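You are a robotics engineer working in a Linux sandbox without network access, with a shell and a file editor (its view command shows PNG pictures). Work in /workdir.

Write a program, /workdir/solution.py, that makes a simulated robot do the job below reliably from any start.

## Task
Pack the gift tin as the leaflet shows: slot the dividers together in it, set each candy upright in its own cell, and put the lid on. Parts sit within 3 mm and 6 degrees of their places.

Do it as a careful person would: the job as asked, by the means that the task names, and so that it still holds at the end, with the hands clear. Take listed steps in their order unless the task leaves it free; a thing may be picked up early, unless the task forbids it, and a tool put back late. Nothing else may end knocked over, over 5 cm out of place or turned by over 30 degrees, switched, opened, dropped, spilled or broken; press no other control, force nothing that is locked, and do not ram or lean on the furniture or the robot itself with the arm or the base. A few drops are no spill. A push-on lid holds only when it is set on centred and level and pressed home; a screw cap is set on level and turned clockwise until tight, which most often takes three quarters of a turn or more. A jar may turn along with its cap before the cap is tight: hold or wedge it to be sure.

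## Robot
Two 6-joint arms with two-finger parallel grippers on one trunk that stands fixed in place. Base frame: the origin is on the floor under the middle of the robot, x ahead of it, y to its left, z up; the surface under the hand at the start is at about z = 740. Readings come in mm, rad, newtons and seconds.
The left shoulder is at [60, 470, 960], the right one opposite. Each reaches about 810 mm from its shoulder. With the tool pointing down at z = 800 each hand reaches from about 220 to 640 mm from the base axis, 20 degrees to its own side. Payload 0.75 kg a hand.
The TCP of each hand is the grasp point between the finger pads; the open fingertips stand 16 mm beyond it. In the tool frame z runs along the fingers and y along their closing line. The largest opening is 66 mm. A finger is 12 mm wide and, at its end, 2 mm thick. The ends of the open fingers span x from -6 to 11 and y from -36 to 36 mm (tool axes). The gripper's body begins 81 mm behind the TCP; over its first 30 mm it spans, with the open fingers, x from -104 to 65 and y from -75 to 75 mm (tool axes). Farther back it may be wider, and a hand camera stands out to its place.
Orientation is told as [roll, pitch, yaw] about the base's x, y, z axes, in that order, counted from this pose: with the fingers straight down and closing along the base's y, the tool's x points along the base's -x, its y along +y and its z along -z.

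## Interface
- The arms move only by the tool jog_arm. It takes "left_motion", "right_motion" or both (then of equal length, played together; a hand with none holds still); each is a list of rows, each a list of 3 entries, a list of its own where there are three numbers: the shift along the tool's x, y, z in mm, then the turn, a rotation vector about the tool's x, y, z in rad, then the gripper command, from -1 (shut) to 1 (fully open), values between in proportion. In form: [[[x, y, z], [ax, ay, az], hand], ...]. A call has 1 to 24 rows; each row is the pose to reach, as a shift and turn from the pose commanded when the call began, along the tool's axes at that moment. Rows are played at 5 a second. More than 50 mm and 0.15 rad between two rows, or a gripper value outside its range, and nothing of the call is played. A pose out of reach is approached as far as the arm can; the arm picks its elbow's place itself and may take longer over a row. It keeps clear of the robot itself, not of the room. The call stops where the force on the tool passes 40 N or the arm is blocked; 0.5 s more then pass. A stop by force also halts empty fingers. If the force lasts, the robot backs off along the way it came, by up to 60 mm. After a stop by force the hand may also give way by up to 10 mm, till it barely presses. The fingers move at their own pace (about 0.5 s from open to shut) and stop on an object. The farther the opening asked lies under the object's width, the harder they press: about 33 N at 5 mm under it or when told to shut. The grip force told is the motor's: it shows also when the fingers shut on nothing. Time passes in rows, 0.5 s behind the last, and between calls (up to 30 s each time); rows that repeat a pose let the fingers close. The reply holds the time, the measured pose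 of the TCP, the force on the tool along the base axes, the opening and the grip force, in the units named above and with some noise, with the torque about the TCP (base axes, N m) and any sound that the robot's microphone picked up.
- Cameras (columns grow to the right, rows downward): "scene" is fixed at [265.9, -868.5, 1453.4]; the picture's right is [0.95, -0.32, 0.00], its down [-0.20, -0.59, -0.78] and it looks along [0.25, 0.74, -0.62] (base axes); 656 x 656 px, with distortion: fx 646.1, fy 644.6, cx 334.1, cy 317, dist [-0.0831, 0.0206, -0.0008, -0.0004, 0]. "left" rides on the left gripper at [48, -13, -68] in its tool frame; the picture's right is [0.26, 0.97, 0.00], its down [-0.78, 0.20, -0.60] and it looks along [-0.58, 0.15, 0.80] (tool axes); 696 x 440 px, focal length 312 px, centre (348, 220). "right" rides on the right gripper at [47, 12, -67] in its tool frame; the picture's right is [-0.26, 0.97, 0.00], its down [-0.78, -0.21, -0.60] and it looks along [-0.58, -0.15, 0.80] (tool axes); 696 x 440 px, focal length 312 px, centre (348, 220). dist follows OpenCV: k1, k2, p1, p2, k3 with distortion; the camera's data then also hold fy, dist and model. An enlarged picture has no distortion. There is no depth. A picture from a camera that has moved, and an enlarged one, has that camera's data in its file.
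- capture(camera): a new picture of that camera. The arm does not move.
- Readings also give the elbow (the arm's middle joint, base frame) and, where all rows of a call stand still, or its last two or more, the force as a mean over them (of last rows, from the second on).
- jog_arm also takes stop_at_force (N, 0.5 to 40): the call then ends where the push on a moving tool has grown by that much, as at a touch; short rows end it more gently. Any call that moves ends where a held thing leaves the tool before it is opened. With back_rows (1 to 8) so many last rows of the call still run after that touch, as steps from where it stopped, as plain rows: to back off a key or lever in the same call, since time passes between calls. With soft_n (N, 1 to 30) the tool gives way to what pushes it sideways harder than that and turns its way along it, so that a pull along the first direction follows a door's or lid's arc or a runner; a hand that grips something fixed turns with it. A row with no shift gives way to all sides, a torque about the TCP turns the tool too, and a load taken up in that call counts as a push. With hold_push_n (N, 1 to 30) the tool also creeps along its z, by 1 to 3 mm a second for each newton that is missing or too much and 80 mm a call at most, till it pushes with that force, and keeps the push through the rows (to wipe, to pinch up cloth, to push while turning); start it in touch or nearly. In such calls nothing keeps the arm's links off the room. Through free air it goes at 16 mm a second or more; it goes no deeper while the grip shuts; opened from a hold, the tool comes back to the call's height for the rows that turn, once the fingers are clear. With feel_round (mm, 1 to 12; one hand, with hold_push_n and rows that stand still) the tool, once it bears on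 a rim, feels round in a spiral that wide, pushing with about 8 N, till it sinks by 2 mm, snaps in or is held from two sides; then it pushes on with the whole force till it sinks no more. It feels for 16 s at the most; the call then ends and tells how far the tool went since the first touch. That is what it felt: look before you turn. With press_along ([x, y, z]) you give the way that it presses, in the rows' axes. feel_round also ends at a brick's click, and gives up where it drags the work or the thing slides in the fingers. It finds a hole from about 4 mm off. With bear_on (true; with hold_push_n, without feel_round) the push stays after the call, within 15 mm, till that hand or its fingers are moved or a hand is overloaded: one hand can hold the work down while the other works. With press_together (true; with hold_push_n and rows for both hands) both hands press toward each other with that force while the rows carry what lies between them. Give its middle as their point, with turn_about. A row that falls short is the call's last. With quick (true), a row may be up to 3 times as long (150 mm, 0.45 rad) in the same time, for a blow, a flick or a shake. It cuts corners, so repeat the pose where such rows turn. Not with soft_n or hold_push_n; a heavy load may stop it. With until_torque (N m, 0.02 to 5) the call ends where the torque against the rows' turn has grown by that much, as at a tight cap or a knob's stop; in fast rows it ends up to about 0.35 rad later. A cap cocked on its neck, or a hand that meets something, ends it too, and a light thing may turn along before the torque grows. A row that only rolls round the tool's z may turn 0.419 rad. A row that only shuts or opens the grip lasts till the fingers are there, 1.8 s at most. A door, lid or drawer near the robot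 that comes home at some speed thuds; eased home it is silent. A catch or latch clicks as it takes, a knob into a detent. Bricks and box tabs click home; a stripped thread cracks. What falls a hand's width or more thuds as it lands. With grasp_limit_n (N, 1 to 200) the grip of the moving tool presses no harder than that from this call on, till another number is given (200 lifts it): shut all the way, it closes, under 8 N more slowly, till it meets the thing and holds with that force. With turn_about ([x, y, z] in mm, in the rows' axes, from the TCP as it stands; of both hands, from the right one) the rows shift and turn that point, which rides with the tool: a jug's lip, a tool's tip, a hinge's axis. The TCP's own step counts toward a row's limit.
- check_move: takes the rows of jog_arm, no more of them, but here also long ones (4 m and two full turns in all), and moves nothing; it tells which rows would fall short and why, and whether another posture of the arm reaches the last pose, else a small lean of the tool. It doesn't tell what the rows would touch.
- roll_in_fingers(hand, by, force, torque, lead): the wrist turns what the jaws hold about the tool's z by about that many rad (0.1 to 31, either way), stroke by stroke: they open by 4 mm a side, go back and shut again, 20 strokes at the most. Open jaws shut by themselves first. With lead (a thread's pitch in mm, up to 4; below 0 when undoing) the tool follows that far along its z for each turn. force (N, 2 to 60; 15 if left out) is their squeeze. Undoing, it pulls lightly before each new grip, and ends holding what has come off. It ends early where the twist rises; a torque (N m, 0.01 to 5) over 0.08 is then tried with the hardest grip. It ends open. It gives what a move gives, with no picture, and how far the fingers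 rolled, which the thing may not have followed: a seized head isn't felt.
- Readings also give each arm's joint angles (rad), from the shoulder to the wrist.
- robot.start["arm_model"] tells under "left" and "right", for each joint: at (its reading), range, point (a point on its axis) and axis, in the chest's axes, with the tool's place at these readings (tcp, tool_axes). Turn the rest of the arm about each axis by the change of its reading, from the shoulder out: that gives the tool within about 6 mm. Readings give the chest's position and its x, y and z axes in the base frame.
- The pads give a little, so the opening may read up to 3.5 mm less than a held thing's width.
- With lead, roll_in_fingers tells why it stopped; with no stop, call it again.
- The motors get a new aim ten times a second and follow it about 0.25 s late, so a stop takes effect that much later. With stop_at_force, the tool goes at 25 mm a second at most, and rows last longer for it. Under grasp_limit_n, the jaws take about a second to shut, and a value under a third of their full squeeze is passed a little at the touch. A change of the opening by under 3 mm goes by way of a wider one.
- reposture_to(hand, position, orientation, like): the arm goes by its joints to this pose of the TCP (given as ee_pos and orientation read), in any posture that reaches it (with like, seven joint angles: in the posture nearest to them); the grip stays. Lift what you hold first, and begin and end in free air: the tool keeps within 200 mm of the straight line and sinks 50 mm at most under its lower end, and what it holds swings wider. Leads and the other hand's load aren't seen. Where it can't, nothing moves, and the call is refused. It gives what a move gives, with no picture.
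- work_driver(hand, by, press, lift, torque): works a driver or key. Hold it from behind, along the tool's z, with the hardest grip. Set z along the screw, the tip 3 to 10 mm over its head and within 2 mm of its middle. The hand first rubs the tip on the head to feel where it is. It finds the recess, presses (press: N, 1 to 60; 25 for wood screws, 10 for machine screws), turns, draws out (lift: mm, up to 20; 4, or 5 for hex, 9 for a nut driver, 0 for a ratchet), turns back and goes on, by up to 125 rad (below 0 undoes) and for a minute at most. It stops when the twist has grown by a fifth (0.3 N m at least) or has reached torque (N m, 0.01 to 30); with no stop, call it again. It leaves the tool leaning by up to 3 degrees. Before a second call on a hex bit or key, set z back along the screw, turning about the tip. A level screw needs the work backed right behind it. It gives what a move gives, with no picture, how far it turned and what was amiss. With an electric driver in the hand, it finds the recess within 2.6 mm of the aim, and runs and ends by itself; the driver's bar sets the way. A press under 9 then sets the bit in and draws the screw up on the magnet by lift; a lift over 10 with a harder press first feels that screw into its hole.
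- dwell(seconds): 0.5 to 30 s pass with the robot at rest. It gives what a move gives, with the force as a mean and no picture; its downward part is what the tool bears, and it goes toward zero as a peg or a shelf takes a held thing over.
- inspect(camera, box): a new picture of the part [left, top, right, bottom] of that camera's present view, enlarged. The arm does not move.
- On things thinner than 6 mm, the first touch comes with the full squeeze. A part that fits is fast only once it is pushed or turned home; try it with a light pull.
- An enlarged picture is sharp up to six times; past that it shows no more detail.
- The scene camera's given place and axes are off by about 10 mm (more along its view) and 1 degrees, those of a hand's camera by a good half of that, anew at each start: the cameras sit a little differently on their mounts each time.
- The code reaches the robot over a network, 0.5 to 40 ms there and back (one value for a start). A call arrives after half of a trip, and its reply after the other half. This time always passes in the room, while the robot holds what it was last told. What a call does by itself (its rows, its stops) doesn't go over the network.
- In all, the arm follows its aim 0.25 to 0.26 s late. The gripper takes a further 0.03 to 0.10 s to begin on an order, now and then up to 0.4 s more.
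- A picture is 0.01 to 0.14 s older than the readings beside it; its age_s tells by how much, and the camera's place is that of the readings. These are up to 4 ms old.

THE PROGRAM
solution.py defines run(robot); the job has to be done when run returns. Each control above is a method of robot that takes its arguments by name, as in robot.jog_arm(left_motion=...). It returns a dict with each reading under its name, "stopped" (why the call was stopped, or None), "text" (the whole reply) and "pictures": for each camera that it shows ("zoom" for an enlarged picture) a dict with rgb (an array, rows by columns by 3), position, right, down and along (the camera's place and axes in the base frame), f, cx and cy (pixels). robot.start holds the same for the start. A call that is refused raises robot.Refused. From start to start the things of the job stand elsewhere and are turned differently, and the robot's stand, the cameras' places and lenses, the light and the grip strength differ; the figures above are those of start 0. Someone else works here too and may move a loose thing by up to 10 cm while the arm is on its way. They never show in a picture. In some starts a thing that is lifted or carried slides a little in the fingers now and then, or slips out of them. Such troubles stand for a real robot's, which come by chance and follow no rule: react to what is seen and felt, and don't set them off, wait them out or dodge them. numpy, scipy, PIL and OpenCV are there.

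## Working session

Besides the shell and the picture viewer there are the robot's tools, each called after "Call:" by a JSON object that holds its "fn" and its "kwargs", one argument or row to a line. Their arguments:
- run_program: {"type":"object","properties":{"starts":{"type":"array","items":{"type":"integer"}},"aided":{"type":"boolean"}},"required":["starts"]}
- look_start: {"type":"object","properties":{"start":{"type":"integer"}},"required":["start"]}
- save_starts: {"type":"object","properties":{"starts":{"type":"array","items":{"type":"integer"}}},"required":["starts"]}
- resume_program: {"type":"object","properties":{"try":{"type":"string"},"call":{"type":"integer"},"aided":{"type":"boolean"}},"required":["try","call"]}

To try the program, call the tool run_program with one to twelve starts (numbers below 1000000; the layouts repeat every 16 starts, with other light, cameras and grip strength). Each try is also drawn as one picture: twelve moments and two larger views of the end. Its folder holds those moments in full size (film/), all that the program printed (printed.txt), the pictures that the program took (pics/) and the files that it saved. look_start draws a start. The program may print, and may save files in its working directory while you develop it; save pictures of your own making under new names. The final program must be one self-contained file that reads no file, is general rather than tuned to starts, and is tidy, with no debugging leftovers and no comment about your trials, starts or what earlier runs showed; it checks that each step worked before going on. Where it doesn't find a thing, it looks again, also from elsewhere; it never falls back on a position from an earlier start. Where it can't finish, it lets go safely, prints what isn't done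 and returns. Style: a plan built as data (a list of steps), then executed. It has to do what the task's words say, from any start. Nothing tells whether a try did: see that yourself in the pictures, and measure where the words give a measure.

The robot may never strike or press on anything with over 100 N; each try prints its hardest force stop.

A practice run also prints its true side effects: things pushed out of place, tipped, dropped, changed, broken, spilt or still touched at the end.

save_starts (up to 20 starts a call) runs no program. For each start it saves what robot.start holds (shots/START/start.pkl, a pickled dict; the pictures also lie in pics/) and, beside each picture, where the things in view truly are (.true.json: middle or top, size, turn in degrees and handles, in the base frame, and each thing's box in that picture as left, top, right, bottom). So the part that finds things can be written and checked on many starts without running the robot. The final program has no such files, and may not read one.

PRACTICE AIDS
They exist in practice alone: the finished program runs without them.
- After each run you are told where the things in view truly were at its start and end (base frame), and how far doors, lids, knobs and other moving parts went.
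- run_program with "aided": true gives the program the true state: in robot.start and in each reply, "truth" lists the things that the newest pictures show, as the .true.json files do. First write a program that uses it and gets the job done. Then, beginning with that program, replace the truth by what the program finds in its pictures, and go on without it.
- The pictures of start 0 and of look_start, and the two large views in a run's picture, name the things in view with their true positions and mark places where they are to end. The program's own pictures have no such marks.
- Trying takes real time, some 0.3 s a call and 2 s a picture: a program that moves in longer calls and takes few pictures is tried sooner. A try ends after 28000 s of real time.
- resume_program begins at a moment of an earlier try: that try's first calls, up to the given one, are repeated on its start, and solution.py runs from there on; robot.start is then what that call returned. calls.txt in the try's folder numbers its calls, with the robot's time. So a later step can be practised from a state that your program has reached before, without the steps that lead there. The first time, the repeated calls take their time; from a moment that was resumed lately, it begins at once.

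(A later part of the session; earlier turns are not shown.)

```bash
cd /workdir; cat src/p5_calibration.py src/p6_world.py src/p6z_planner.py
```

```text
# ------------------------------------------------------------------------------- calibration

def whitener(information, floor):
    """Matrix that turns the error of a measured pose into standard deviations."""
    covariance = inv(information + np.diag([1e-6] * 3 + [1e-2] * 3)) + np.diag(np.square(floor))
    return np.linalg.cholesky(inv(covariance)).T


def finger_misfit(arm, camera, weigh, x):
    return weigh @ twist(camera @ inv(arm.camera_mount(x)))


def tin_misfit(arm, q, tin, weigh, x):
    error = inv(arm.camera_at(q, x[:-3]) @ tin) @ flat(x[-3], x[-2], TABLE, x[-1])
    return weigh @ twist(error if error[0, 0] > 0 else HALF_TURN @ error)


class Calibration:
    """Least-squares fit of both arms' errors to their pictures of the tin and their fingers."""

    def __init__(self, arms):
        self.arms = arms
        self.places = []        # x, y and yaw of every place at which the tin was seen
        self.sightings = []     # (arm, place or None, function that gives the misfit)
        self.covariance = np.diag(np.tile(CALIBRATION_SPREAD, len(arms)) ** 2)

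    def columns(self, arm):
        size = len(CALIBRATION_SPREAD)
        return np.arange(size) + size * self.arms.index(arm)

    def add_fingers(self, arm, view, seen):
        weigh = whitener(seen.information, spread_of(0.2, 0.2, 0.1, 0.1))
        self.sightings.append((arm, None, functools.partial(finger_misfit, arm, inv(seen.pose) @ view.pose, weigh)))
        self.solve()

    def add_tin(self, arm, view, seen):
        """Learn from a picture of the tin, at its last place or at a new one; returns that place."""
        weigh = whitener(seen.information, spread_of(0.3, 0.3, 0.1, 0.1))
        misfit = functools.partial(tin_misfit, arm, view.joints, inv(view.pose) @ seen.pose, weigh)
        if not self.places or self.surprise(arm, misfit) > 7:
            self.places.append(np.array([*seen.pose[:2, 3], yaw_of(seen.pose)]))
        self.sightings.append((arm, len(self.places) - 1, misfit))
        self.solve()
        x, y, yaw = self.places[-1]
        return flat(x, y, TABLE, yaw)

    def surprise(self, arm, misfit):
        """By how many standard deviations a sighting misses the last place of the tin."""
        used = np.r_[self.columns(arm), -3, -2, -1]
        error, J = slopes(misfit, np.r_[arm.calibration, self.places[-1]], [1e-5] * len(used))
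        return math.sqrt(error @ inv(np.eye(6) + J @ self.covariance[np.ix_(used, used)] @ J.T) @ error)

    def solve(self, rounds=3):
        known = len(self.arms) * len(CALIBRATION_SPREAD)
        x = np.concatenate([arm.calibration for arm in self.arms] + self.places)
        spread = np.r_[np.tile(CALIBRATION_SPREAD, len(self.arms)), [300, 300, 1] * len(self.places)]
        for _ in range(rounds):
            normal, pull = np.diag(spread ** -2.0), x / spread ** 2 * (np.arange(len(x)) < known)
            for arm, place, misfit in self.sightings:
                used = self.columns(arm)
                if place is not None:
                    used = np.r_[used, known + 3 * place + np.arange(3)]
                error, J = slopes(misfit, x[used], spread[used] * 1e-4)
                weight = 1 / math.sqrt(1 + error @ error / 12)
                normal[np.ix_(used, used)] += weight * J.T @ J
                pull[used] += weight * J.T @ error
            x = x - np.linalg.solve(normal, pull)
        for arm in self.arms:
            arm.calibration = x[self.columns(arm)]
        self.places, self.covariance = list(x[known:].reshape(-1, 3)), inv(normal)

    def doubt(self, arm, T, tin):
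        """How much a picture of the tin from this tool pose would teach."""
        q, used = arm.joints(T), self.columns(arm)
        seen = inv(tin) @ arm.camera_at(q)
        _, J = slopes(lambda x: twist(seen @ inv(arm.camera_at(q, x)) @ tin),
                      arm.calibration, CALIBRATION_SPREAD * 1e-4)
        J = J / spread_of(0.4, 0.6, 0.2, 0.15)[:, None]
        return np.linalg.slogdet(np.eye(6) + J @ self.covariance[np.ix_(used, used)] @ J.T)[1]


# --------------------------------------------------------------------- clearances and grips

# The upright prisms that make up each thing: half length, half width, corner radius, top, wall.
SOLID = 999.0
SHAPES = {
    'tin': [(*TIN, 0, TIN_HEIGHT, TIN_WALL), (*TIN, 0, TIN_FLOOR, SOLID)],
    'lid': [(*LID, 0, LID_HEIGHT, SOLID), (*[KNOB_RADIUS] * 3, KNOB_TOP, SOLID)],
    'rack': [(*RACK, 0, RACK_HEIGHT, SOLID)],
    'tray': [(TRAY, TRAY, 0, TRAY_HEIGHT, 6), (TRAY, TRAY, 0, TRAY_FLOOR, SOLID)],
    'leaflet': [(50, 260, 0, 310, SOLID)],
    **{kind: [(length / 2, 1, 0, DIVIDER_HEIGHT, SOLID)] for kind, length in DIVIDER_LENGTH.items()},
    **{kind: [(*[CANDY_RADIUS] * 3, CUP_HEIGHT, SOLID), (14, 14, 14, CANDY_HEIGHT, SOLID)]
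       for kind in CANDIES},
}


@dataclass(frozen=True)
class Handling:
    """How a kind of part is held."""
    sites: tuple        # points to pinch, each with the heading of the hand in degrees
    depth: float        # how far the fingertips reach past that point
    leans: tuple
    width: float        # of the part between the pads
    approach: float     # opening on the way down to it
    release: float      # opening to let it go
    squeeze: float      # N
    hover: float        # how far over the grip the fingers are clear of it


def all_round(height):
    return tuple(((0, 0, height), heading) for heading in range(0, 360, 10))


WALL_SITES = tuple(((x * (TIN[0] - 1.5), y * (TIN[1] - 1.5), TIN_HEIGHT - 10), 90 * abs(x) + turn)
                   for x, y in ((1, 0), (-1, 0), (0, 1), (0, -1)) for turn in (0, 180))
EDGE_SITES = tuple(((0, 0, DIVIDER_HEIGHT - 4), heading) for heading in (0, 180))
HANDLING = {
    'tin': Handling(WALL_SITES, 12, range(-20, 31, 10), TIN_WALL, 30, 24, 200, 36),
    'lid': Handling(all_round(KNOB_TOP - 7), 9, range(0, 36, 5), 25, 46, 42, 200, 30),
    **{kind: Handling(EDGE_SITES, 5, range(-20, 26, 5), 2, 16, 12, 200, 24) for kind in DIVIDER_LENGTH},
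    **{kind: Handling(all_round(19), 3.5, (*range(-20, 41, 10), 45, 50, 55), 32, 48, 37, 20, 30) for kind in CANDIES},
}


@dataclass(eq=False)
class Part:
    kind: str
    pose: np.ndarray
    place: np.ndarray = None    # where it belongs in the tin's frame, once it is there

    @property
    def packed(self):
        return self.place is not None

    def hull(self):
        """Points on the edges of the part, in its own frame."""
        rings = []
        for half_x, half_y, radius, top, _ in SHAPES[self.kind]:
            outline = radius * unit(ring(1, 1)[::15]) if radius else ring(half_x, half_y)[::5]
            outline = np.vstack([outline, -outline])
            rings += [np.column_stack([outline, np.full(len(outline), z)]) for z in (0, top)]
        return np.vstack(rings)

    def opaque(self):
        """The convex pieces of the part that hide what lies behind them."""
        if self.kind != 'lid':
            return [self.hull()]
        bars = [np.vstack([edge(offset, z, LID[1 - axis], 0)[:2] for z in (0, LID_HEIGHT)
                           for offset in (LID_WINDOW[axis], LID[axis])]) for axis, _, edge in walls()]
        return bars + [corners(*[(-KNOB_RADIUS, KNOB_RADIUS)] * 2, (LID_HEIGHT, KNOB_TOP))]

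    def margin(self, points, prism=0):
        """Horizontal distance of points from the part's outline, below zero inside it."""
        half_x, half_y, radius, *_ = SHAPES[self.kind][prism]
        local = abs((points - self.pose[:3, 3]) @ self.pose[:3, :2]) + radius
        return outside(local[..., 0] - half_x, local[..., 1] - half_y) - radius

    def distance(self, points):
        heights, distances = (points - self.pose[:3, 3]) @ self.pose[:3, 2], []
        for prism, (*_, top, wall) in enumerate(SHAPES[self.kind]):
            side = self.margin(points, prism)
            distances.append(outside(np.maximum(side, -side - wall), heights - top))
        return np.min(distances, 0)

    def grips(self):
        """Tool poses, in the part's frame, at which it can be held."""
        handling = HANDLING[self.kind]
        return [frame(site, pointing_down(heading * DEG, lean * DEG)) @ frame((0, 0, handling.depth - TIP))
                for site, heading in handling.sites for lean in handling.leans]


def holds(arm, part):
    """Whether the shut fingers stand as far apart as this part keeps them."""
    return arm.width > 0.3 and abs(arm.width - HANDLING[part.kind].width) < 5


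def centred(grip, kind):
    """The grip as it is once the pads have drawn the part into their middle."""
    part = inv(grip)
    if kind in DIVIDER_LENGTH:
        normal = part[:3, 1] * np.sign(part[1, 1])
        part[:3, :3] = rotv(np.cross(normal, (0, 1, 0))) @ part[:3, :3]
    if kind != 'tin':
        part[1, 3] -= apply(part, HANDLING[kind].sites[0][0])[1]
    return inv(part)


def upright(T, grip):
    """The tool pose, turned about the wrist till the held part is level."""
    axes = (levelled(T @ inv(grip)) @ grip)[:3, :3]
    return frame(T[:3, 3] + HAND * (axes[:, 2] - T[:3, 2]), axes)


def outside(a, b):
    """Signed distance from the corner of the region where both a and b are negative."""
    return np.hypot(np.maximum(a, 0), np.maximum(b, 0)) + np.minimum(np.maximum(a, b), 0)


def clearance(points, parts):
    """Least distance of a set of points from the table and the parts, up to 30 mm."""
    points = points[points[:, 2] < TABLE + 300]
    low, high = points.min(0, initial=1e4), points.max(0, initial=-1e4)
    least = min(30, low[2] - TABLE)
    for part in parts:
        size = math.hypot(*SHAPES[part.kind][0][:2]) + 30
        if (low[:2] - size < part.pose[:2, 3]).all() and (part.pose[:2, 3] < high[:2] + size).all():
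            least = min(least, part.distance(points).min())
    return least


def standing(pose, parts):
    """The pose at the height of what a candy there stands on."""
    for part in parts:
        floor = {'tray': TRAY_FLOOR, 'tin': TIN_FLOOR}.get(part.kind)
        if floor and part.margin(pose[:3, 3]) < 0:
            return levelled(pose, TABLE + floor)
    return levelled(pose, TABLE)


def find_candies(views, area, others):
    """The upright candies in an area, each measured in the nearest view that shows it well."""
    views = [view.without(p for p in others if p.kind in ('tin', 'lid', 'leaflet')) for view in views]
    spots = [(norm(view.pose[:3, 3] - (x, y, TABLE)), flat(x, y, TABLE), view)
             for view in views for x, y in red_spots(view, area)]
    found = []
    for distance, spot, view in sorted(spots, key=lambda entry: entry[0]):
        if distance > 480 or any(apart(spot, part.pose) < 31 for part in found):
            continue
        fits = {kind: fit_candy([view], standing(spot, others), kind, 6, 90)
                for kind in ('praline', 'chocolate', 'truffle')}
        kind = candy_kind(view, best(fits.values()).pose)
        seen = fits.get(kind, fits['praline'])
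        if seen.matched > 28 and clearance(raised(seen.pose, 25)[None, :3, 3], others) > 12:
            found.append(Part(kind, levelled(seen.pose)))
    return found


# ---------------------------------------------------------------------------------- planning

@dataclass
class Transfer:
    score: float
    arm: Arm
    part: Part
    grip: np.ndarray
    goal: np.ndarray
    place: np.ndarray = None    # the goal in the tin's frame, for parts that are packed
    origin: np.ndarray = None   # where the part was picked up


def ease(arm, T, opening, others, least_room):
    """How well a hand can work at a pose, by its room and its reach; -inf where it can't."""
    slack = min(arm.slack(T), arm.slack(raised(T, 60)))
    room = clearance(apply(T, hand_points(opening)), others) if slack > 0.035 else -math.inf
    if room < least_room:
        return -math.inf
    return min(room, 4) + 12 * min(slack, 0.3) + 4 * min(arm.joints(T)[2], 1.1) - 6 * T[2, 2]


def approach_opening(part):
    handling = HANDLING[part.kind]
    return handling.release + 2 if part.packed else handling.approach


def turned(kind, goal):
    """All poses that come to the same for this kind of part."""
    return [goal @ flat(0, 0, 0, yaw * DEG) for yaw in range(0, 360, 30 if kind == 'truffle' else 180)]


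def plan_transfer(arms, part, goals, parts):
    """The easiest way to take a part to one of the goals in a single grip, or None."""
    others, handling = [other for other in parts if other is not part], HANDLING[part.kind]
    chosen = None
    for arm, grip in itertools.product(arms, part.grips()):
        picking = ease(arm, part.pose @ grip, approach_opening(part), others, -1.5 if part.packed else 1)
        picking += 12 * min(0, grip[2, 0]) * (part.kind in CANDIES)     # leaning forward spoils the view
        for goal in goals if picking > -math.inf else ():
            score = picking + 1.5 * ease(arm, goal @ grip, handling.release, others, -0.2)
            if score > (chosen.score if chosen else -math.inf):
                chosen = Transfer(score, arm, part, grip, goal)
    return chosen


def strain(arm, pose, easy):
    """By how much a place lies beyond an arm's easy reach."""
    return max(0, apart(arm.base, pose) - easy)


def free_spots(candy, parts, picker, placer):
    """Free places for a candy among the other things, the handiest for the two arms first."""
    others = [other for other in parts if other is not candy]
    loose = np.float32([part.pose[:2, 3] for part in parts if part.kind != 'leaflet'])
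    covered, spots = cv2.convexHull(loose), []
    for x, y in itertools.product(range(290, 620, 20), range(-420, 300, 20)):
        spot = standing(flat(x, y, TABLE), others)
        room = min(abs(part.margin(spot[:3, 3])) if part.kind == 'tray' else part.margin(spot[:3, 3])
                   for part in others)
        if room > 40 and cv2.pointPolygonTest(covered, (x, y), True) > -10:
            cost = strain(picker, spot, 560) + strain(placer, spot, 500) + 0.1 * apart(spot, candy.pose)
            spots.append((cost - min(room, 60), spot))
    return [spot for _, spot in sorted(spots, key=lambda entry: entry[0])]


def plan_restaging(arms, candy, goals, parts):
    """A transfer of a candy to a free place from which it can go on to one of the goals."""
    routes = [free_spots(candy, parts, picker, placer) for picker in arms[::-1] for placer in arms[::-1]]
    others = [other for other in parts if other is not candy]
    for rank, spots in itertools.product(range(0, 12, 3), routes):
        if rank < len(spots):
            yaws = [spots[rank] @ flat(0, 0, 0, yaw * DEG) for yaw in range(0, 360, 60)]
            first = plan_transfer(arms, candy, yaws, parts)
            if first and (not goals or plan_transfer(arms, Part(candy.kind, first.goal), goals, others)):
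                return first
    return None


def in_the_way(station, parts):
    """The loose candies that stand where the tin is to go."""
    return [part for part in parts if part.kind in CANDIES and not part.packed
            and Part('tin', station).margin(part.pose[:3, 3]) < CANDY_RADIUS + 14]


def stations(tin, arms, parts):
    """Places at which both arms can work in the tin, the handiest first."""
    fixed, hull = [p for p in parts if p is not tin and p.kind not in CANDIES], tin.hull()
    rated = [(sum(strain(arm, tin.pose, 560) for arm in arms) - 25, tin.pose)]
    for x, y, turn in itertools.product(range(340, 481, 10), range(-90, 91, 10), range(-30, 31, 10)):
        pose = flat(x, y, TABLE, yaw_of(tin.pose) + turn * DEG)
        points = apply(pose, hull)
        if points[:, 0].min() > WORK_AREA[0][0] + 20 and min(p.margin(points).min() for p in fixed) > 14:
            cost = sum(strain(arm, pose, 560) for arm in arms) + 8 * len(in_the_way(pose, parts))
            rated.append((cost + 0.03 * apart(pose, tin.pose) + 0.15 * abs(turn), pose))
    return [pose for _, pose in sorted(rated, key=lambda entry: entry[0])]
```

```bash
cd /workdir; cat src/p7_job.py
```

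```text
# ------------------------------------------------------------------------------ moving and seeing

class Workcell:
    """Both arms and what they know of the things on the table."""

    def __init__(self, robot):
        self.robot = robot
        self.left, self.right = self.arms = [Arm(robot, side) for side in ('left', 'right')]
        self.calibration = Calibration(self.arms)
        self.tin, self.parts = None, []
        self.held = None        # the transfer under way, with its grip as last measured

    def other(self, arm):
        return self.right if arm is self.left else self.left

    def loose(self, kind):
        return [part for part in self.parts if part.kind == kind and not part.packed]

    def contents(self):
        return [part for part in self.parts if part.packed]

    def carried_by(self, arm):
        return self.held.part if self.held and self.held.arm is arm else None

    def stance(self, arm, bearing, radius, height):
        """Tool pose at a radius from the shoulder; bearings count towards the other arm."""
        yaw = bearing * DEG * (1 if arm is self.right else -1)
        position = arm.base[:3, 3] + spin(2, yaw) @ (radius, 0, TABLE + height - arm.base[2, 3])
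        return frame(position, pointing_down(yaw))

    def park(self, arm):
        home = self.stance(arm, -8, 280, 230)
        if apart(arm.tool, home) > 40:
            self.travel(arm, home)

    def travel(self, arm, goal):
        """Go up, over whatever is in between and down to a pose; a held part stays level."""
        load, points = self.carried_by(arm), hand_points(arm.opening)
        start, end = arm.q, arm.joints(goal)
        count = math.ceil(max(norm(gap(goal, arm.tool)[:3]) / 15, abs(end - start).max() / 0.06, 1))
        poses = [arm.tool_at(start + (end - start) * k / count) for k in range(count + 1)]
        if load:
            points = np.vstack([points, apply(inv(self.held.grip), load.hull())])
            poses = [upright(T, self.held.grip) for T in poses]
        others = [part for part in self.parts if part is not load]
        floor = TABLE + (50 if others else 70)
        for T in poses:
            body = apply(T, points)
            low = body[:, 2].min()
            while floor < TABLE + 200 and clearance(body + (0, 0, max(0, floor - low)), others) < 12:
                floor = max(floor, low) + 3
        poses = [raised(T, max(0, floor - apply(T, points)[:, 2].min())) for T in poses]
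        arm.through([poses[0], *poses[::2], poses[-1], poses[-1], goal])

    def viewpoints(self, arm, target, distances):
        """Tool poses from which the camera has a point in clear view."""
        poses, hand = [], hand_points(FULL_OPENING)
        for turn, lean, sway, distance in itertools.product(
                range(-150, 151, 30), (-25, -10, 10, 25), (-20, 0, 20), distances):
            axes = pointing_down(arm.bearing(target) + turn * DEG, lean * DEG, sway * DEG)
            T = frame(target - axes @ apply(arm.camera_mount(), np.array([0, -0.16, 1]) * distance), axes)
            body = apply(T, hand)
            if arm.slack(T) > 0.1 and body[:, 2].min() > TABLE + 70 and body[:, 0].max() < 690:
                poses.append(T)
        return poses

    def overview(self, arm, near, points):
        """Take a picture of all these points from a pose that is much like the given one."""
        heading, leans = -unit(near[:3, 0] * (1, 1, 0)), [0] if self.carried_by(arm) else range(-40, 21, 5)
        poses = [frame(near[:3, 3] - back * heading + (0, 0, up), near[:3, :3] @ spin(1, -lean * DEG))
                 for back in range(-60, 181, 15) for up in range(60, 181, 20) for lean in leans]
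        poses = [T for T in poses if arm.slack(T) > 0.05]
        if not poses:
            raise Trouble(f'the {arm.side} camera cannot get a good view')
        self.travel(arm, min(poses, key=lambda T: norm(arm.joints(T) - arm.joints(near)) - 8 * arm.sees(T, points)))
        return arm.look()

    # the survey

    def measure_fingers(self, arm):
        arm.set_opening(0)
        LOG('empty', arm.width)
        for opening in (28.0, FULL_OPENING):
            arm.set_opening(opening)
            view = arm.look()
            seen = fit_fingers(view, arm.tool, arm.width)
            if seen.share > 0.7:
                self.calibration.add_fingers(arm, view, seen)

    def scan(self, arm):
        self.park(self.other(arm))
        shots = []
        for radius, bearings, height in ((250, (0, 45), 290), (400, (60, 32, 4), 250), (520, (0, 25, 48), 190)):
            for bearing in bearings:
                self.travel(arm, self.stance(arm, bearing, radius, height))
                shots.append((arm, arm.look()))
        return shots

    def move_tin(self, pose):
        """Note a new pose of the tin; what is packed goes along."""
        pose = pose if (inv(self.tin.pose) @ pose)[0, 0] > 0 else pose @ HALF_TURN
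        for part in self.contents():
            part.pose = pose @ inv(self.tin.pose) @ part.pose
        self.tin.pose = pose

    def find_tin(self, view):
        """The tin in a picture that shows all of it, wherever it may have gone."""
        yaws = yaw_of(self.tin.pose) + np.arange(-44, 45, 4) * DEG
        guesses = [self.tin.pose, search([view], TIN_PATTERN, around(self.tin.pose, 130), yaws, 4)[0]]
        if not self.calibration.places:
            guesses.append(guesses[1] @ flat(0, 0, 0, 90 * DEG))
        return best(fit([view], guess, tin_outline, spread_of(15, 15, 4, 4), (24, 16, 10, 6, 4, 2, 1.5))
                    for guess in guesses)

    def calibrate(self, arm, count):
        """Learn an arm's errors from the views of the tin that teach the most."""
        self.park(self.other(arm))
        arm.opening = FULL_OPENING
        for _ in range(count):
            poses = self.viewpoints(arm, raised(self.tin.pose, 20)[:3, 3], (230, 310, 390))
            if not poses:
                return
            self.travel(arm, max(poses, key=lambda T: self.calibration.doubt(arm, T, self.tin.pose)))
            view = arm.look()
            seen = self.find_tin(view)
            if seen.share > 0.72 and seen.matched > 100:
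                self.move_tin(self.calibration.add_tin(arm, view, seen))

    def find_parts(self, shots):
        """Rebuild the list of loose things from pictures of the whole table."""
        for arm, view in shots:
            view.pose = arm.camera_at(view.joints)
        views = [view.without([self.tin]) for _, view in shots]
        lid, tray, rack, foot = (search(views, pattern, area, np.radians(yaws), pitch)[0]
                                 for pattern, area, yaws, pitch in FURNITURE)
        parts = [self.tin, Part('lid', lid), Part('tray', tray), Part('rack', rack),
                 Part('leaflet', foot @ frame(rotation=spin(1, LEAFLET_LEAN)) @ frame((50, 0, 0)))]
        for kind, y in RACK_SLOTS:
            seen = fit_divider(views, rack @ frame((0, y, RACK_FLOOR)), kind, 2, 6, 2)
            LOG('   rack', kind, seen.matched, seen.share)
            if seen.share > 0.3:
                parts.append(Part(kind, levelled(seen.pose, TABLE + RACK_FLOOR)))
        self.parts = parts + find_candies(views, WORK_AREA, parts) + self.contents()

    def survey(self):
        for arm in self.arms:
            arm.anchor()
            self.measure_fingers(arm)
        shots = self.scan(self.left) + self.scan(self.right)
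        found = [search([view], TIN_PATTERN, WORK_AREA, np.arange(0, 180, 6) * DEG, 6) for _, view in shots]
        self.tin = Part('tin', max(found, key=lambda entry: entry[1])[0])
        for arm in sorted(self.arms, key=lambda arm: apart(arm.base, self.tin.pose)):
            self.calibrate(arm, 6)
            for view in (view for taker, view in shots if taker is arm):
                view.pose = arm.camera_at(view.joints)
                seen = fit([view], self.tin.pose, tin_outline, spread_of(8, 8, 2, 2), (12, 8, 4, 2, 1.5))
                if seen.share > 0.8 and seen.matched > 100:
                    self.move_tin(self.calibration.add_tin(arm, view, seen))
        self.find_parts(shots)

    # close looks

    def sight_tin(self, view, doubt=1):
        """Correct the tin's pose from a picture; with little doubt, a poor picture is passed over."""
        if self.held:
            self.held.part.pose = self.held.arm.tool @ inv(self.held.grip)
        view = view.without(self.contents() + ([self.held.part] if self.held else []))
        seen = fit([view], levelled(self.tin.pose, TABLE), tin_outline, doubt * spread_of(4, 2, 0.8, 1.5),
                   (8 * doubt, 5 * doubt, 4, 3, 2, 1.5))
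        FIT('tin', seen, levelled(self.tin.pose, TABLE))
        if seen.share > 0.6 and seen.matched > 20:
            self.move_tin(seen.pose)
        elif doubt > 1 or seen.matched < 0.4 * (seen.in_sight - 20):
            raise TinMissing('the tin is not where it was')

    def behold_tin(self, arm, near):
        """Correct the tin's pose from a picture of all of it, taken in a posture like this one."""
        view = self.overview(arm, near, apply(self.tin.pose, self.tin.hull() * (0.9, 0.9, 1)))
        self.sight_tin(view, 2)
        return view

    def sight(self, part, view):
        """Correct the pose of a part from a close picture."""
        if part is self.tin:
            return self.sight_tin(view)
        if part.kind in CANDIES:
            guess = part.pose if part.packed else standing(part.pose, self.parts)
            seen = fit_candy([view], guess, part.kind, 12, 30)
            LOG('   kind', candy_kind(view, seen.pose))
        elif part.kind == 'lid':
            spread = spread_of(3, 4, 3, 2) if part.packed else spread_of(5, 1, 0.3, 3)
            seen = fit([view], part.pose, lid_outline, spread, (10, 6, 4, 2, 1))
        elif part.packed:
            seen = fit_divider([view], self.tin.pose @ part.place, part.kind, 0, 8, 0.3)
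        else:
            seen = fit_divider([view], part.pose, part.kind, 10, 10, 2)
        FIT(part.kind, seen, part.pose)
        if seen.share < 0.5:
            raise Trouble(f'the {part.kind} is not where it was')
        part.pose = seen.pose if part.packed else levelled(seen.pose)

    def sight_held(self):
        """Correct the grip from a picture of the part in the hand."""
        arm, part = self.held.arm, self.held.part
        part.pose = arm.tool @ inv(self.held.grip)
        if part.kind in CANDIES:
            view = arm.look(apply(part.pose, part.hull() * 1.3)).unmasked()
            seen = fit_candy([view], part.pose, part.kind, 6, 15)
        else:
            seen = fit([arm.look()], part.pose, lid_outline, spread_of(2, 3, 3, 3), (12, 8, 5, 3, 2, 1))
        FIT('held', seen, part.pose)
        if seen.share > 0.5:
            part.pose = seen.pose
            self.held.grip = inv(part.pose) @ arm.tool

    def offset(self, part, place):
        """Shift and turn of a part from a place in the tin, in the axes of that place."""
        T = inv(self.tin.pose @ place) @ part.pose
        return twist(T if T[0, 0] > 0 else T @ HALF_TURN)

    def sits(self, part, strict=True):
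        """Whether a packed part is at its place; if strict, with a margin for errors of measuring."""
        offset = self.offset(part, part.place)
        LOG('   sits', part.kind, offset * (1, 1, 1, 57, 57, 57))
        if part.kind == 'lid':
            return offset[2] < 4 and norm(offset[3:5]) < 2.2 * DEG
        shift, turn = (2.0, 4) if strict else (2.9, 5.5)
        turn = {'long divider': 1.5, 'short divider': 3, 'truffle': 360}.get(part.kind, turn)
        return norm(offset[:2]) < (3.5 if part.kind in DIVIDER_LENGTH else shift) and abs(offset[5]) < turn * DEG


# ----------------------------------------------------------------------------------- the job

SIDESTEPS = (0, 0, 1.5, -1.5, 3, -3)
LID_SIDESTEPS = ((0, 0), (0, 0), (2, 0), (-2, 0), (0, 2), (0, -2), (2, 2), (-2, -2), (2, -2), (-2, 2))


class Packer(Workcell):

    def pick(self, transfer):
        arm, part, handling = transfer.arm, transfer.part, HANDLING[transfer.part.kind]
        self.park(self.other(arm))
        large = part.kind in DIVIDER_LENGTH or part.kind == 'lid'
        if large:
            arm.opening = 40
            self.sight(part, self.overview(arm, part.pose @ transfer.grip, apply(part.pose, part.hull() * (1.1, 1, 1))))
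        arm.opening = approach_opening(part)
        self.travel(arm, raised(part.pose @ transfer.grip, handling.hover))
        if not large:
            self.sight(part, arm.look())
        grip = part.pose @ transfer.grip
        arm.poise(grip, handling.hover, 0.7 * DEG)
        if not arm.glide(grip) and arm.tool[2, 3] > grip[2, 3] + 3:
            raise Trouble(f'the fingers met something on the way to the {part.kind}')
        before = arm.tool
        arm.set_opening(0, grasp_limit_n=handling.squeeze)
        LOG('   gripped', part.kind, arm.width, twist(inv(grip) @ before) * (1, 1, 1, 57, 57, 57), twist(inv(before) @ arm.tool)[:3])
        if not holds(arm, part):
            raise Trouble(f'the {part.kind} is not in the fingers')
        part.place, transfer.origin, transfer.grip = None, part.pose, centred(inv(part.pose) @ arm.tool, part.kind)
        self.held = transfer
        arm.rise(45 if self.tin.margin(part.pose[:3, 3]) < 0 and part is not self.tin else 25)

    def release(self):
        held, self.held = self.held, None
        held.part.pose, held.part.place = levelled(held.arm.tool @ inv(held.grip), held.goal[2, 3]), held.place
        LOG('   put', held.part.kind, twist(inv(held.goal) @ held.arm.tool @ inv(held.grip)) * (1, 1, 1, 57, 57, 57), held.arm.load)
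        if held.arm.load > 1.5:
            held.arm.shift((0, 0, min(held.arm.load, 20)))
        held.arm.set_opening(HANDLING[held.part.kind].release)
        held.arm.rise(50)

    def destination(self):
        """The tool pose that brings the held part to its goal."""
        if self.held.place is not None:
            self.held.goal = self.tin.pose @ self.held.place
        return self.held.goal @ self.held.grip

    def set_down(self, attempt):
        """Stand the held part on the table or on the floor of the tin."""
        held, arm = self.held, self.held.arm
        rise = 24 if held.place is None else TIN_HEIGHT + 10
        if held.place is not None:
            self.behold_tin(arm, self.destination())
        self.travel(arm, raised(self.destination(), rise))
        if held.place is not None:
            if held.grip[2, 0] > -0.1:
                self.sight_held()
            before = self.tin.pose
            self.sight_tin(arm.look(), 0.5)
            LOG('   hover', twist(inv(before @ held.place) @ self.tin.pose @ held.place) * (1, 1, 1, 57, 57, 57))
        final = self.destination()
        arm.poise(final, rise, 0.7 * DEG)
        arm.glide(raised(final, -3 if held.place is None else 1.5), 2.5)
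        if arm.tool[2, 3] > final[2, 3] + 6:
            raise Trouble(f'the {held.part.kind} met something on the way down')
        if held.place is not None:
            arm.trim(final, 0.5)

    def astray(self, goal):
        """How far the ends of the held divider lie to the side of a goal."""
        offset = twist(inv(goal) @ self.held.arm.tool @ inv(self.held.grip))
        return abs(offset[1]) + abs(offset[5]) * (TIN[0] if self.held.part.kind == 'long divider' else CELL[1] / 2)

    def slot_in(self, attempt):
        """Lower a divider askew past the rim, then square into its slots; each attempt aims anew."""
        arm, rise = self.held.arm, TIN_HEIGHT + 16
        self.behold_tin(arm, self.destination())
        self.destination()
        aim = self.held.goal @ frame((0, SIDESTEPS[attempt % len(SIDESTEPS)], 0))
        final = aim @ self.held.grip
        self.travel(arm, raised(final, rise))
        arm.poise(final, rise, 0.4 * DEG)
        arm.glide(raised(final, TIN_HEIGHT + 3))
        ENDS(self, 'rim')
        askew = math.degrees(gap(final, arm.tool)[5])
        arm.shift((0, 0, 0), (12, 12))
        arm.glide(raised(final, TIN_HEIGHT - 7))
        arm.shift((0, 0, 0), [-12 - askew] * 2)
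        ENDS(self, 'inside')
        arm.glide(raised(final, 22))
        ENDS(self, 'gate')
        along = (inv(aim) @ arm.tool @ inv(self.held.grip))[0, 3]
        arm.trim(aim @ frame((along, 0, 0)) @ self.held.grip)
        ENDS(self, 'trimmed')
        if self.astray(aim) > 2.2:
            raise Trouble('the divider is off its slots')
        if not arm.glide(raised(final, 11), 2.2, 2):
            ENDS(self, 'caught')
            arm.shift((0, 0, 0), 1.5 * np.array([1, 1, -1, -1, 0, 0]))
            ENDS(self, 'wiggled')
        arm.glide(raised(final, -3), 5)
        ENDS(self, 'touch')
        if arm.tool[2, 3] > final[2, 3] + 5.5:
            raise Trouble('the divider does not go in')
        arm.glide(raised(final, -5), 7)
        ENDS(self, 'home')
        self.sight_tin(arm.look())
        self.destination()
        ENDS(self, 'seen')
        if self.astray(self.held.goal) > 3.5:
            raise Trouble('the divider went past its slots')

    def press_on(self, attempt):
        """Set the lid on the tin, which is seen through its window, and press it home."""
        arm, rise = self.held.arm, 36
        self.sight_held()
        self.behold_tin(arm, self.destination())
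        self.travel(arm, raised(self.destination(), rise))
        self.sight_held()
        before = self.tin.pose
        self.sight_tin(arm.look(), 0.5)
        LOG('   hover', twist(inv(before) @ self.tin.pose) * (1, 1, 1, 57, 57, 57))
        final = frame((*LID_SIDESTEPS[attempt % len(LID_SIDESTEPS)], 0)) @ self.destination()
        arm.poise(final, rise, 0.4 * DEG)
        arm.glide(raised(final, 16))
        arm.trim(final)
        LIDLOG(self, 'trimmed')
        arm.glide(raised(final, -4), 5, 3)
        LIDLOG(self, 'touch')
        if arm.tool[2, 3] > final[2, 3] + 2:
            arm.shift((0, 0, 0), 2 * np.array([1, 1, -1, -1, 0, 0]))
            arm.glide(raised(final, -4), 7, 2)
            LIDLOG(self, 'wiggled')
        self.sight_held()
        LIDLOG(self, 'seen')
        offset = self.offset(self.held.part, self.held.place)
        if offset[2] > 4 or norm(offset[3:5]) > 2.5 * DEG:
            raise Trouble('the lid rests on the rim')
        arm.glide(raised(final, -20), 15)
        LIDLOG(self, 'pressed')

    def transfer(self, transfer):
        if transfer is None:
            raise Trouble('no grip reaches both places')
        kind = transfer.part.kind
        LOG('transfer', transfer.arm.side, kind, transfer.part.pose[:2, 3], '->', transfer.goal[:2, 3], 'lean', round(-math.degrees(math.asin(transfer.grip[2, 0]))), transfer.arm.joints(transfer.goal @ transfer.grip))
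        self.pick(transfer)
        lower = self.slot_in if kind in DIVIDER_LENGTH else self.press_on if kind == 'lid' else self.set_down
        for attempt in range(12):
            try:
                lower(attempt)
                return self.release()
            except Trouble as trouble:
                LOG('TROUBLE', trouble)
                if not self.held or not holds(transfer.arm, transfer.part):
                    raise
                transfer.arm.rise(50)
                if isinstance(trouble, TinMissing):
                    self.calibrate(self.other(transfer.arm), 2)
                    self.park(self.other(transfer.arm))
        raise Trouble(f'the {kind} cannot be set down')

    def bring_tin(self):
        station = stations(self.tin, self.arms, self.parts)[0]
        if station is self.tin.pose:
            return
        for candy in in_the_way(station, self.parts):
            self.transfer(plan_restaging(self.arms, candy, [], self.parts + [Part('tin', station)]))
        self.transfer(plan_transfer(self.arms, self.tin, [station], self.parts))
        for arm in self.arms:
            self.calibrate(arm, 5)

    def bring(self, parts, place):
        """Take the handiest of these parts to a place in the tin; returns the transfer."""
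        goals = turned(parts[0].kind, self.tin.pose @ place)
        options = [plan_transfer(self.arms, part, goals, self.parts) for part in parts]
        if not any(options):
            self.transfer(plan_restaging(self.arms, parts[0], goals, self.parts))
            options = [plan_transfer(self.arms, parts[0], goals, self.parts)]
        chosen = max(options, key=lambda option: option.score if option else -math.inf)
        if chosen:
            chosen.place = inv(self.tin.pose) @ chosen.goal
        self.transfer(chosen)
        return chosen

    def fill(self, kind, place):
        """See to it that a part of this kind sits at a place in the tin."""
        for attempt in range(6):
            there = [part for part in self.contents() if part.kind == kind and apart(part.place, place) < 1]
            if there and self.sits(there[0], strict=0 < attempt < 3):
                return
            if not there + self.loose(kind):
                raise Trouble(f'no {kind} is in sight')
            done = self.bring(there or self.loose(kind), place)
            view = done.arm.look()
            self.sight_tin(view)
            self.sight(done.part, view)
            HOOK('packed', self, done)
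        raise Trouble(f'the {kind} does not stay at its place')

    def pack(self, kind, column, row):
        self.fill(kind, flat(column * CELL[0], row * CELL[1], TIN_FLOOR, 90 * DEG * (kind == 'short divider')))

    def close(self):
        self.fill('lid', frame((0, 0, LID_SEAT)))

    def clear_hands(self):
        """Stand whatever is held back where it came from, and lift both hands away, open."""
        held = self.held
        if held and holds(held.arm, held.part):
            held.goal, held.place = held.origin, None
            self.travel(held.arm, raised(self.destination(), 30))
            held.arm.poise(self.destination(), 30, 0.7 * DEG)
            held.arm.glide(raised(self.destination(), -3))
            self.release()
        self.held = None
        for arm in self.arms:
            if arm.opening == 0:
                arm.set_opening(arm.width + 6)
            if arm.tool[2, 3] < TABLE + 100:
                arm.rise(50)
        for arm in self.arms:
            self.park(arm)
            arm.set_opening(FULL_OPENING)

    def recover(self):
        """Look at the whole table afresh."""
        self.clear_hands()
        self.calibrate(min(self.arms, key=lambda arm: apart(arm.base, self.tin.pose)), 2)
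        self.find_parts(self.scan(self.left) + self.scan(self.right))


PLAN = [
    ('survey',),
    ('bring_tin',),
    ('pack', 'long divider', 0, 0.5), ('pack', 'long divider', 0, -0.5),
    ('pack', 'short divider', 0.5, 0), ('pack', 'short divider', -0.5, 0),
    ('pack', 'praline', -1, 1), ('pack', 'praline', -1, 0), ('pack', 'praline', 1, 0), ('pack', 'praline', 1, -1),
    ('pack', 'chocolate', 1, 1), ('pack', 'chocolate', -1, -1),
    ('pack', 'divinity', 0, 1), ('pack', 'divinity', 0, -1),
    ('pack', 'truffle', 0, 0),
    ('close',),
    ('clear_hands',),
]


def run(robot):
    packer = Packer(robot)
    for action, *arguments in PLAN:
        getattr(packer, action)(*arguments)
```

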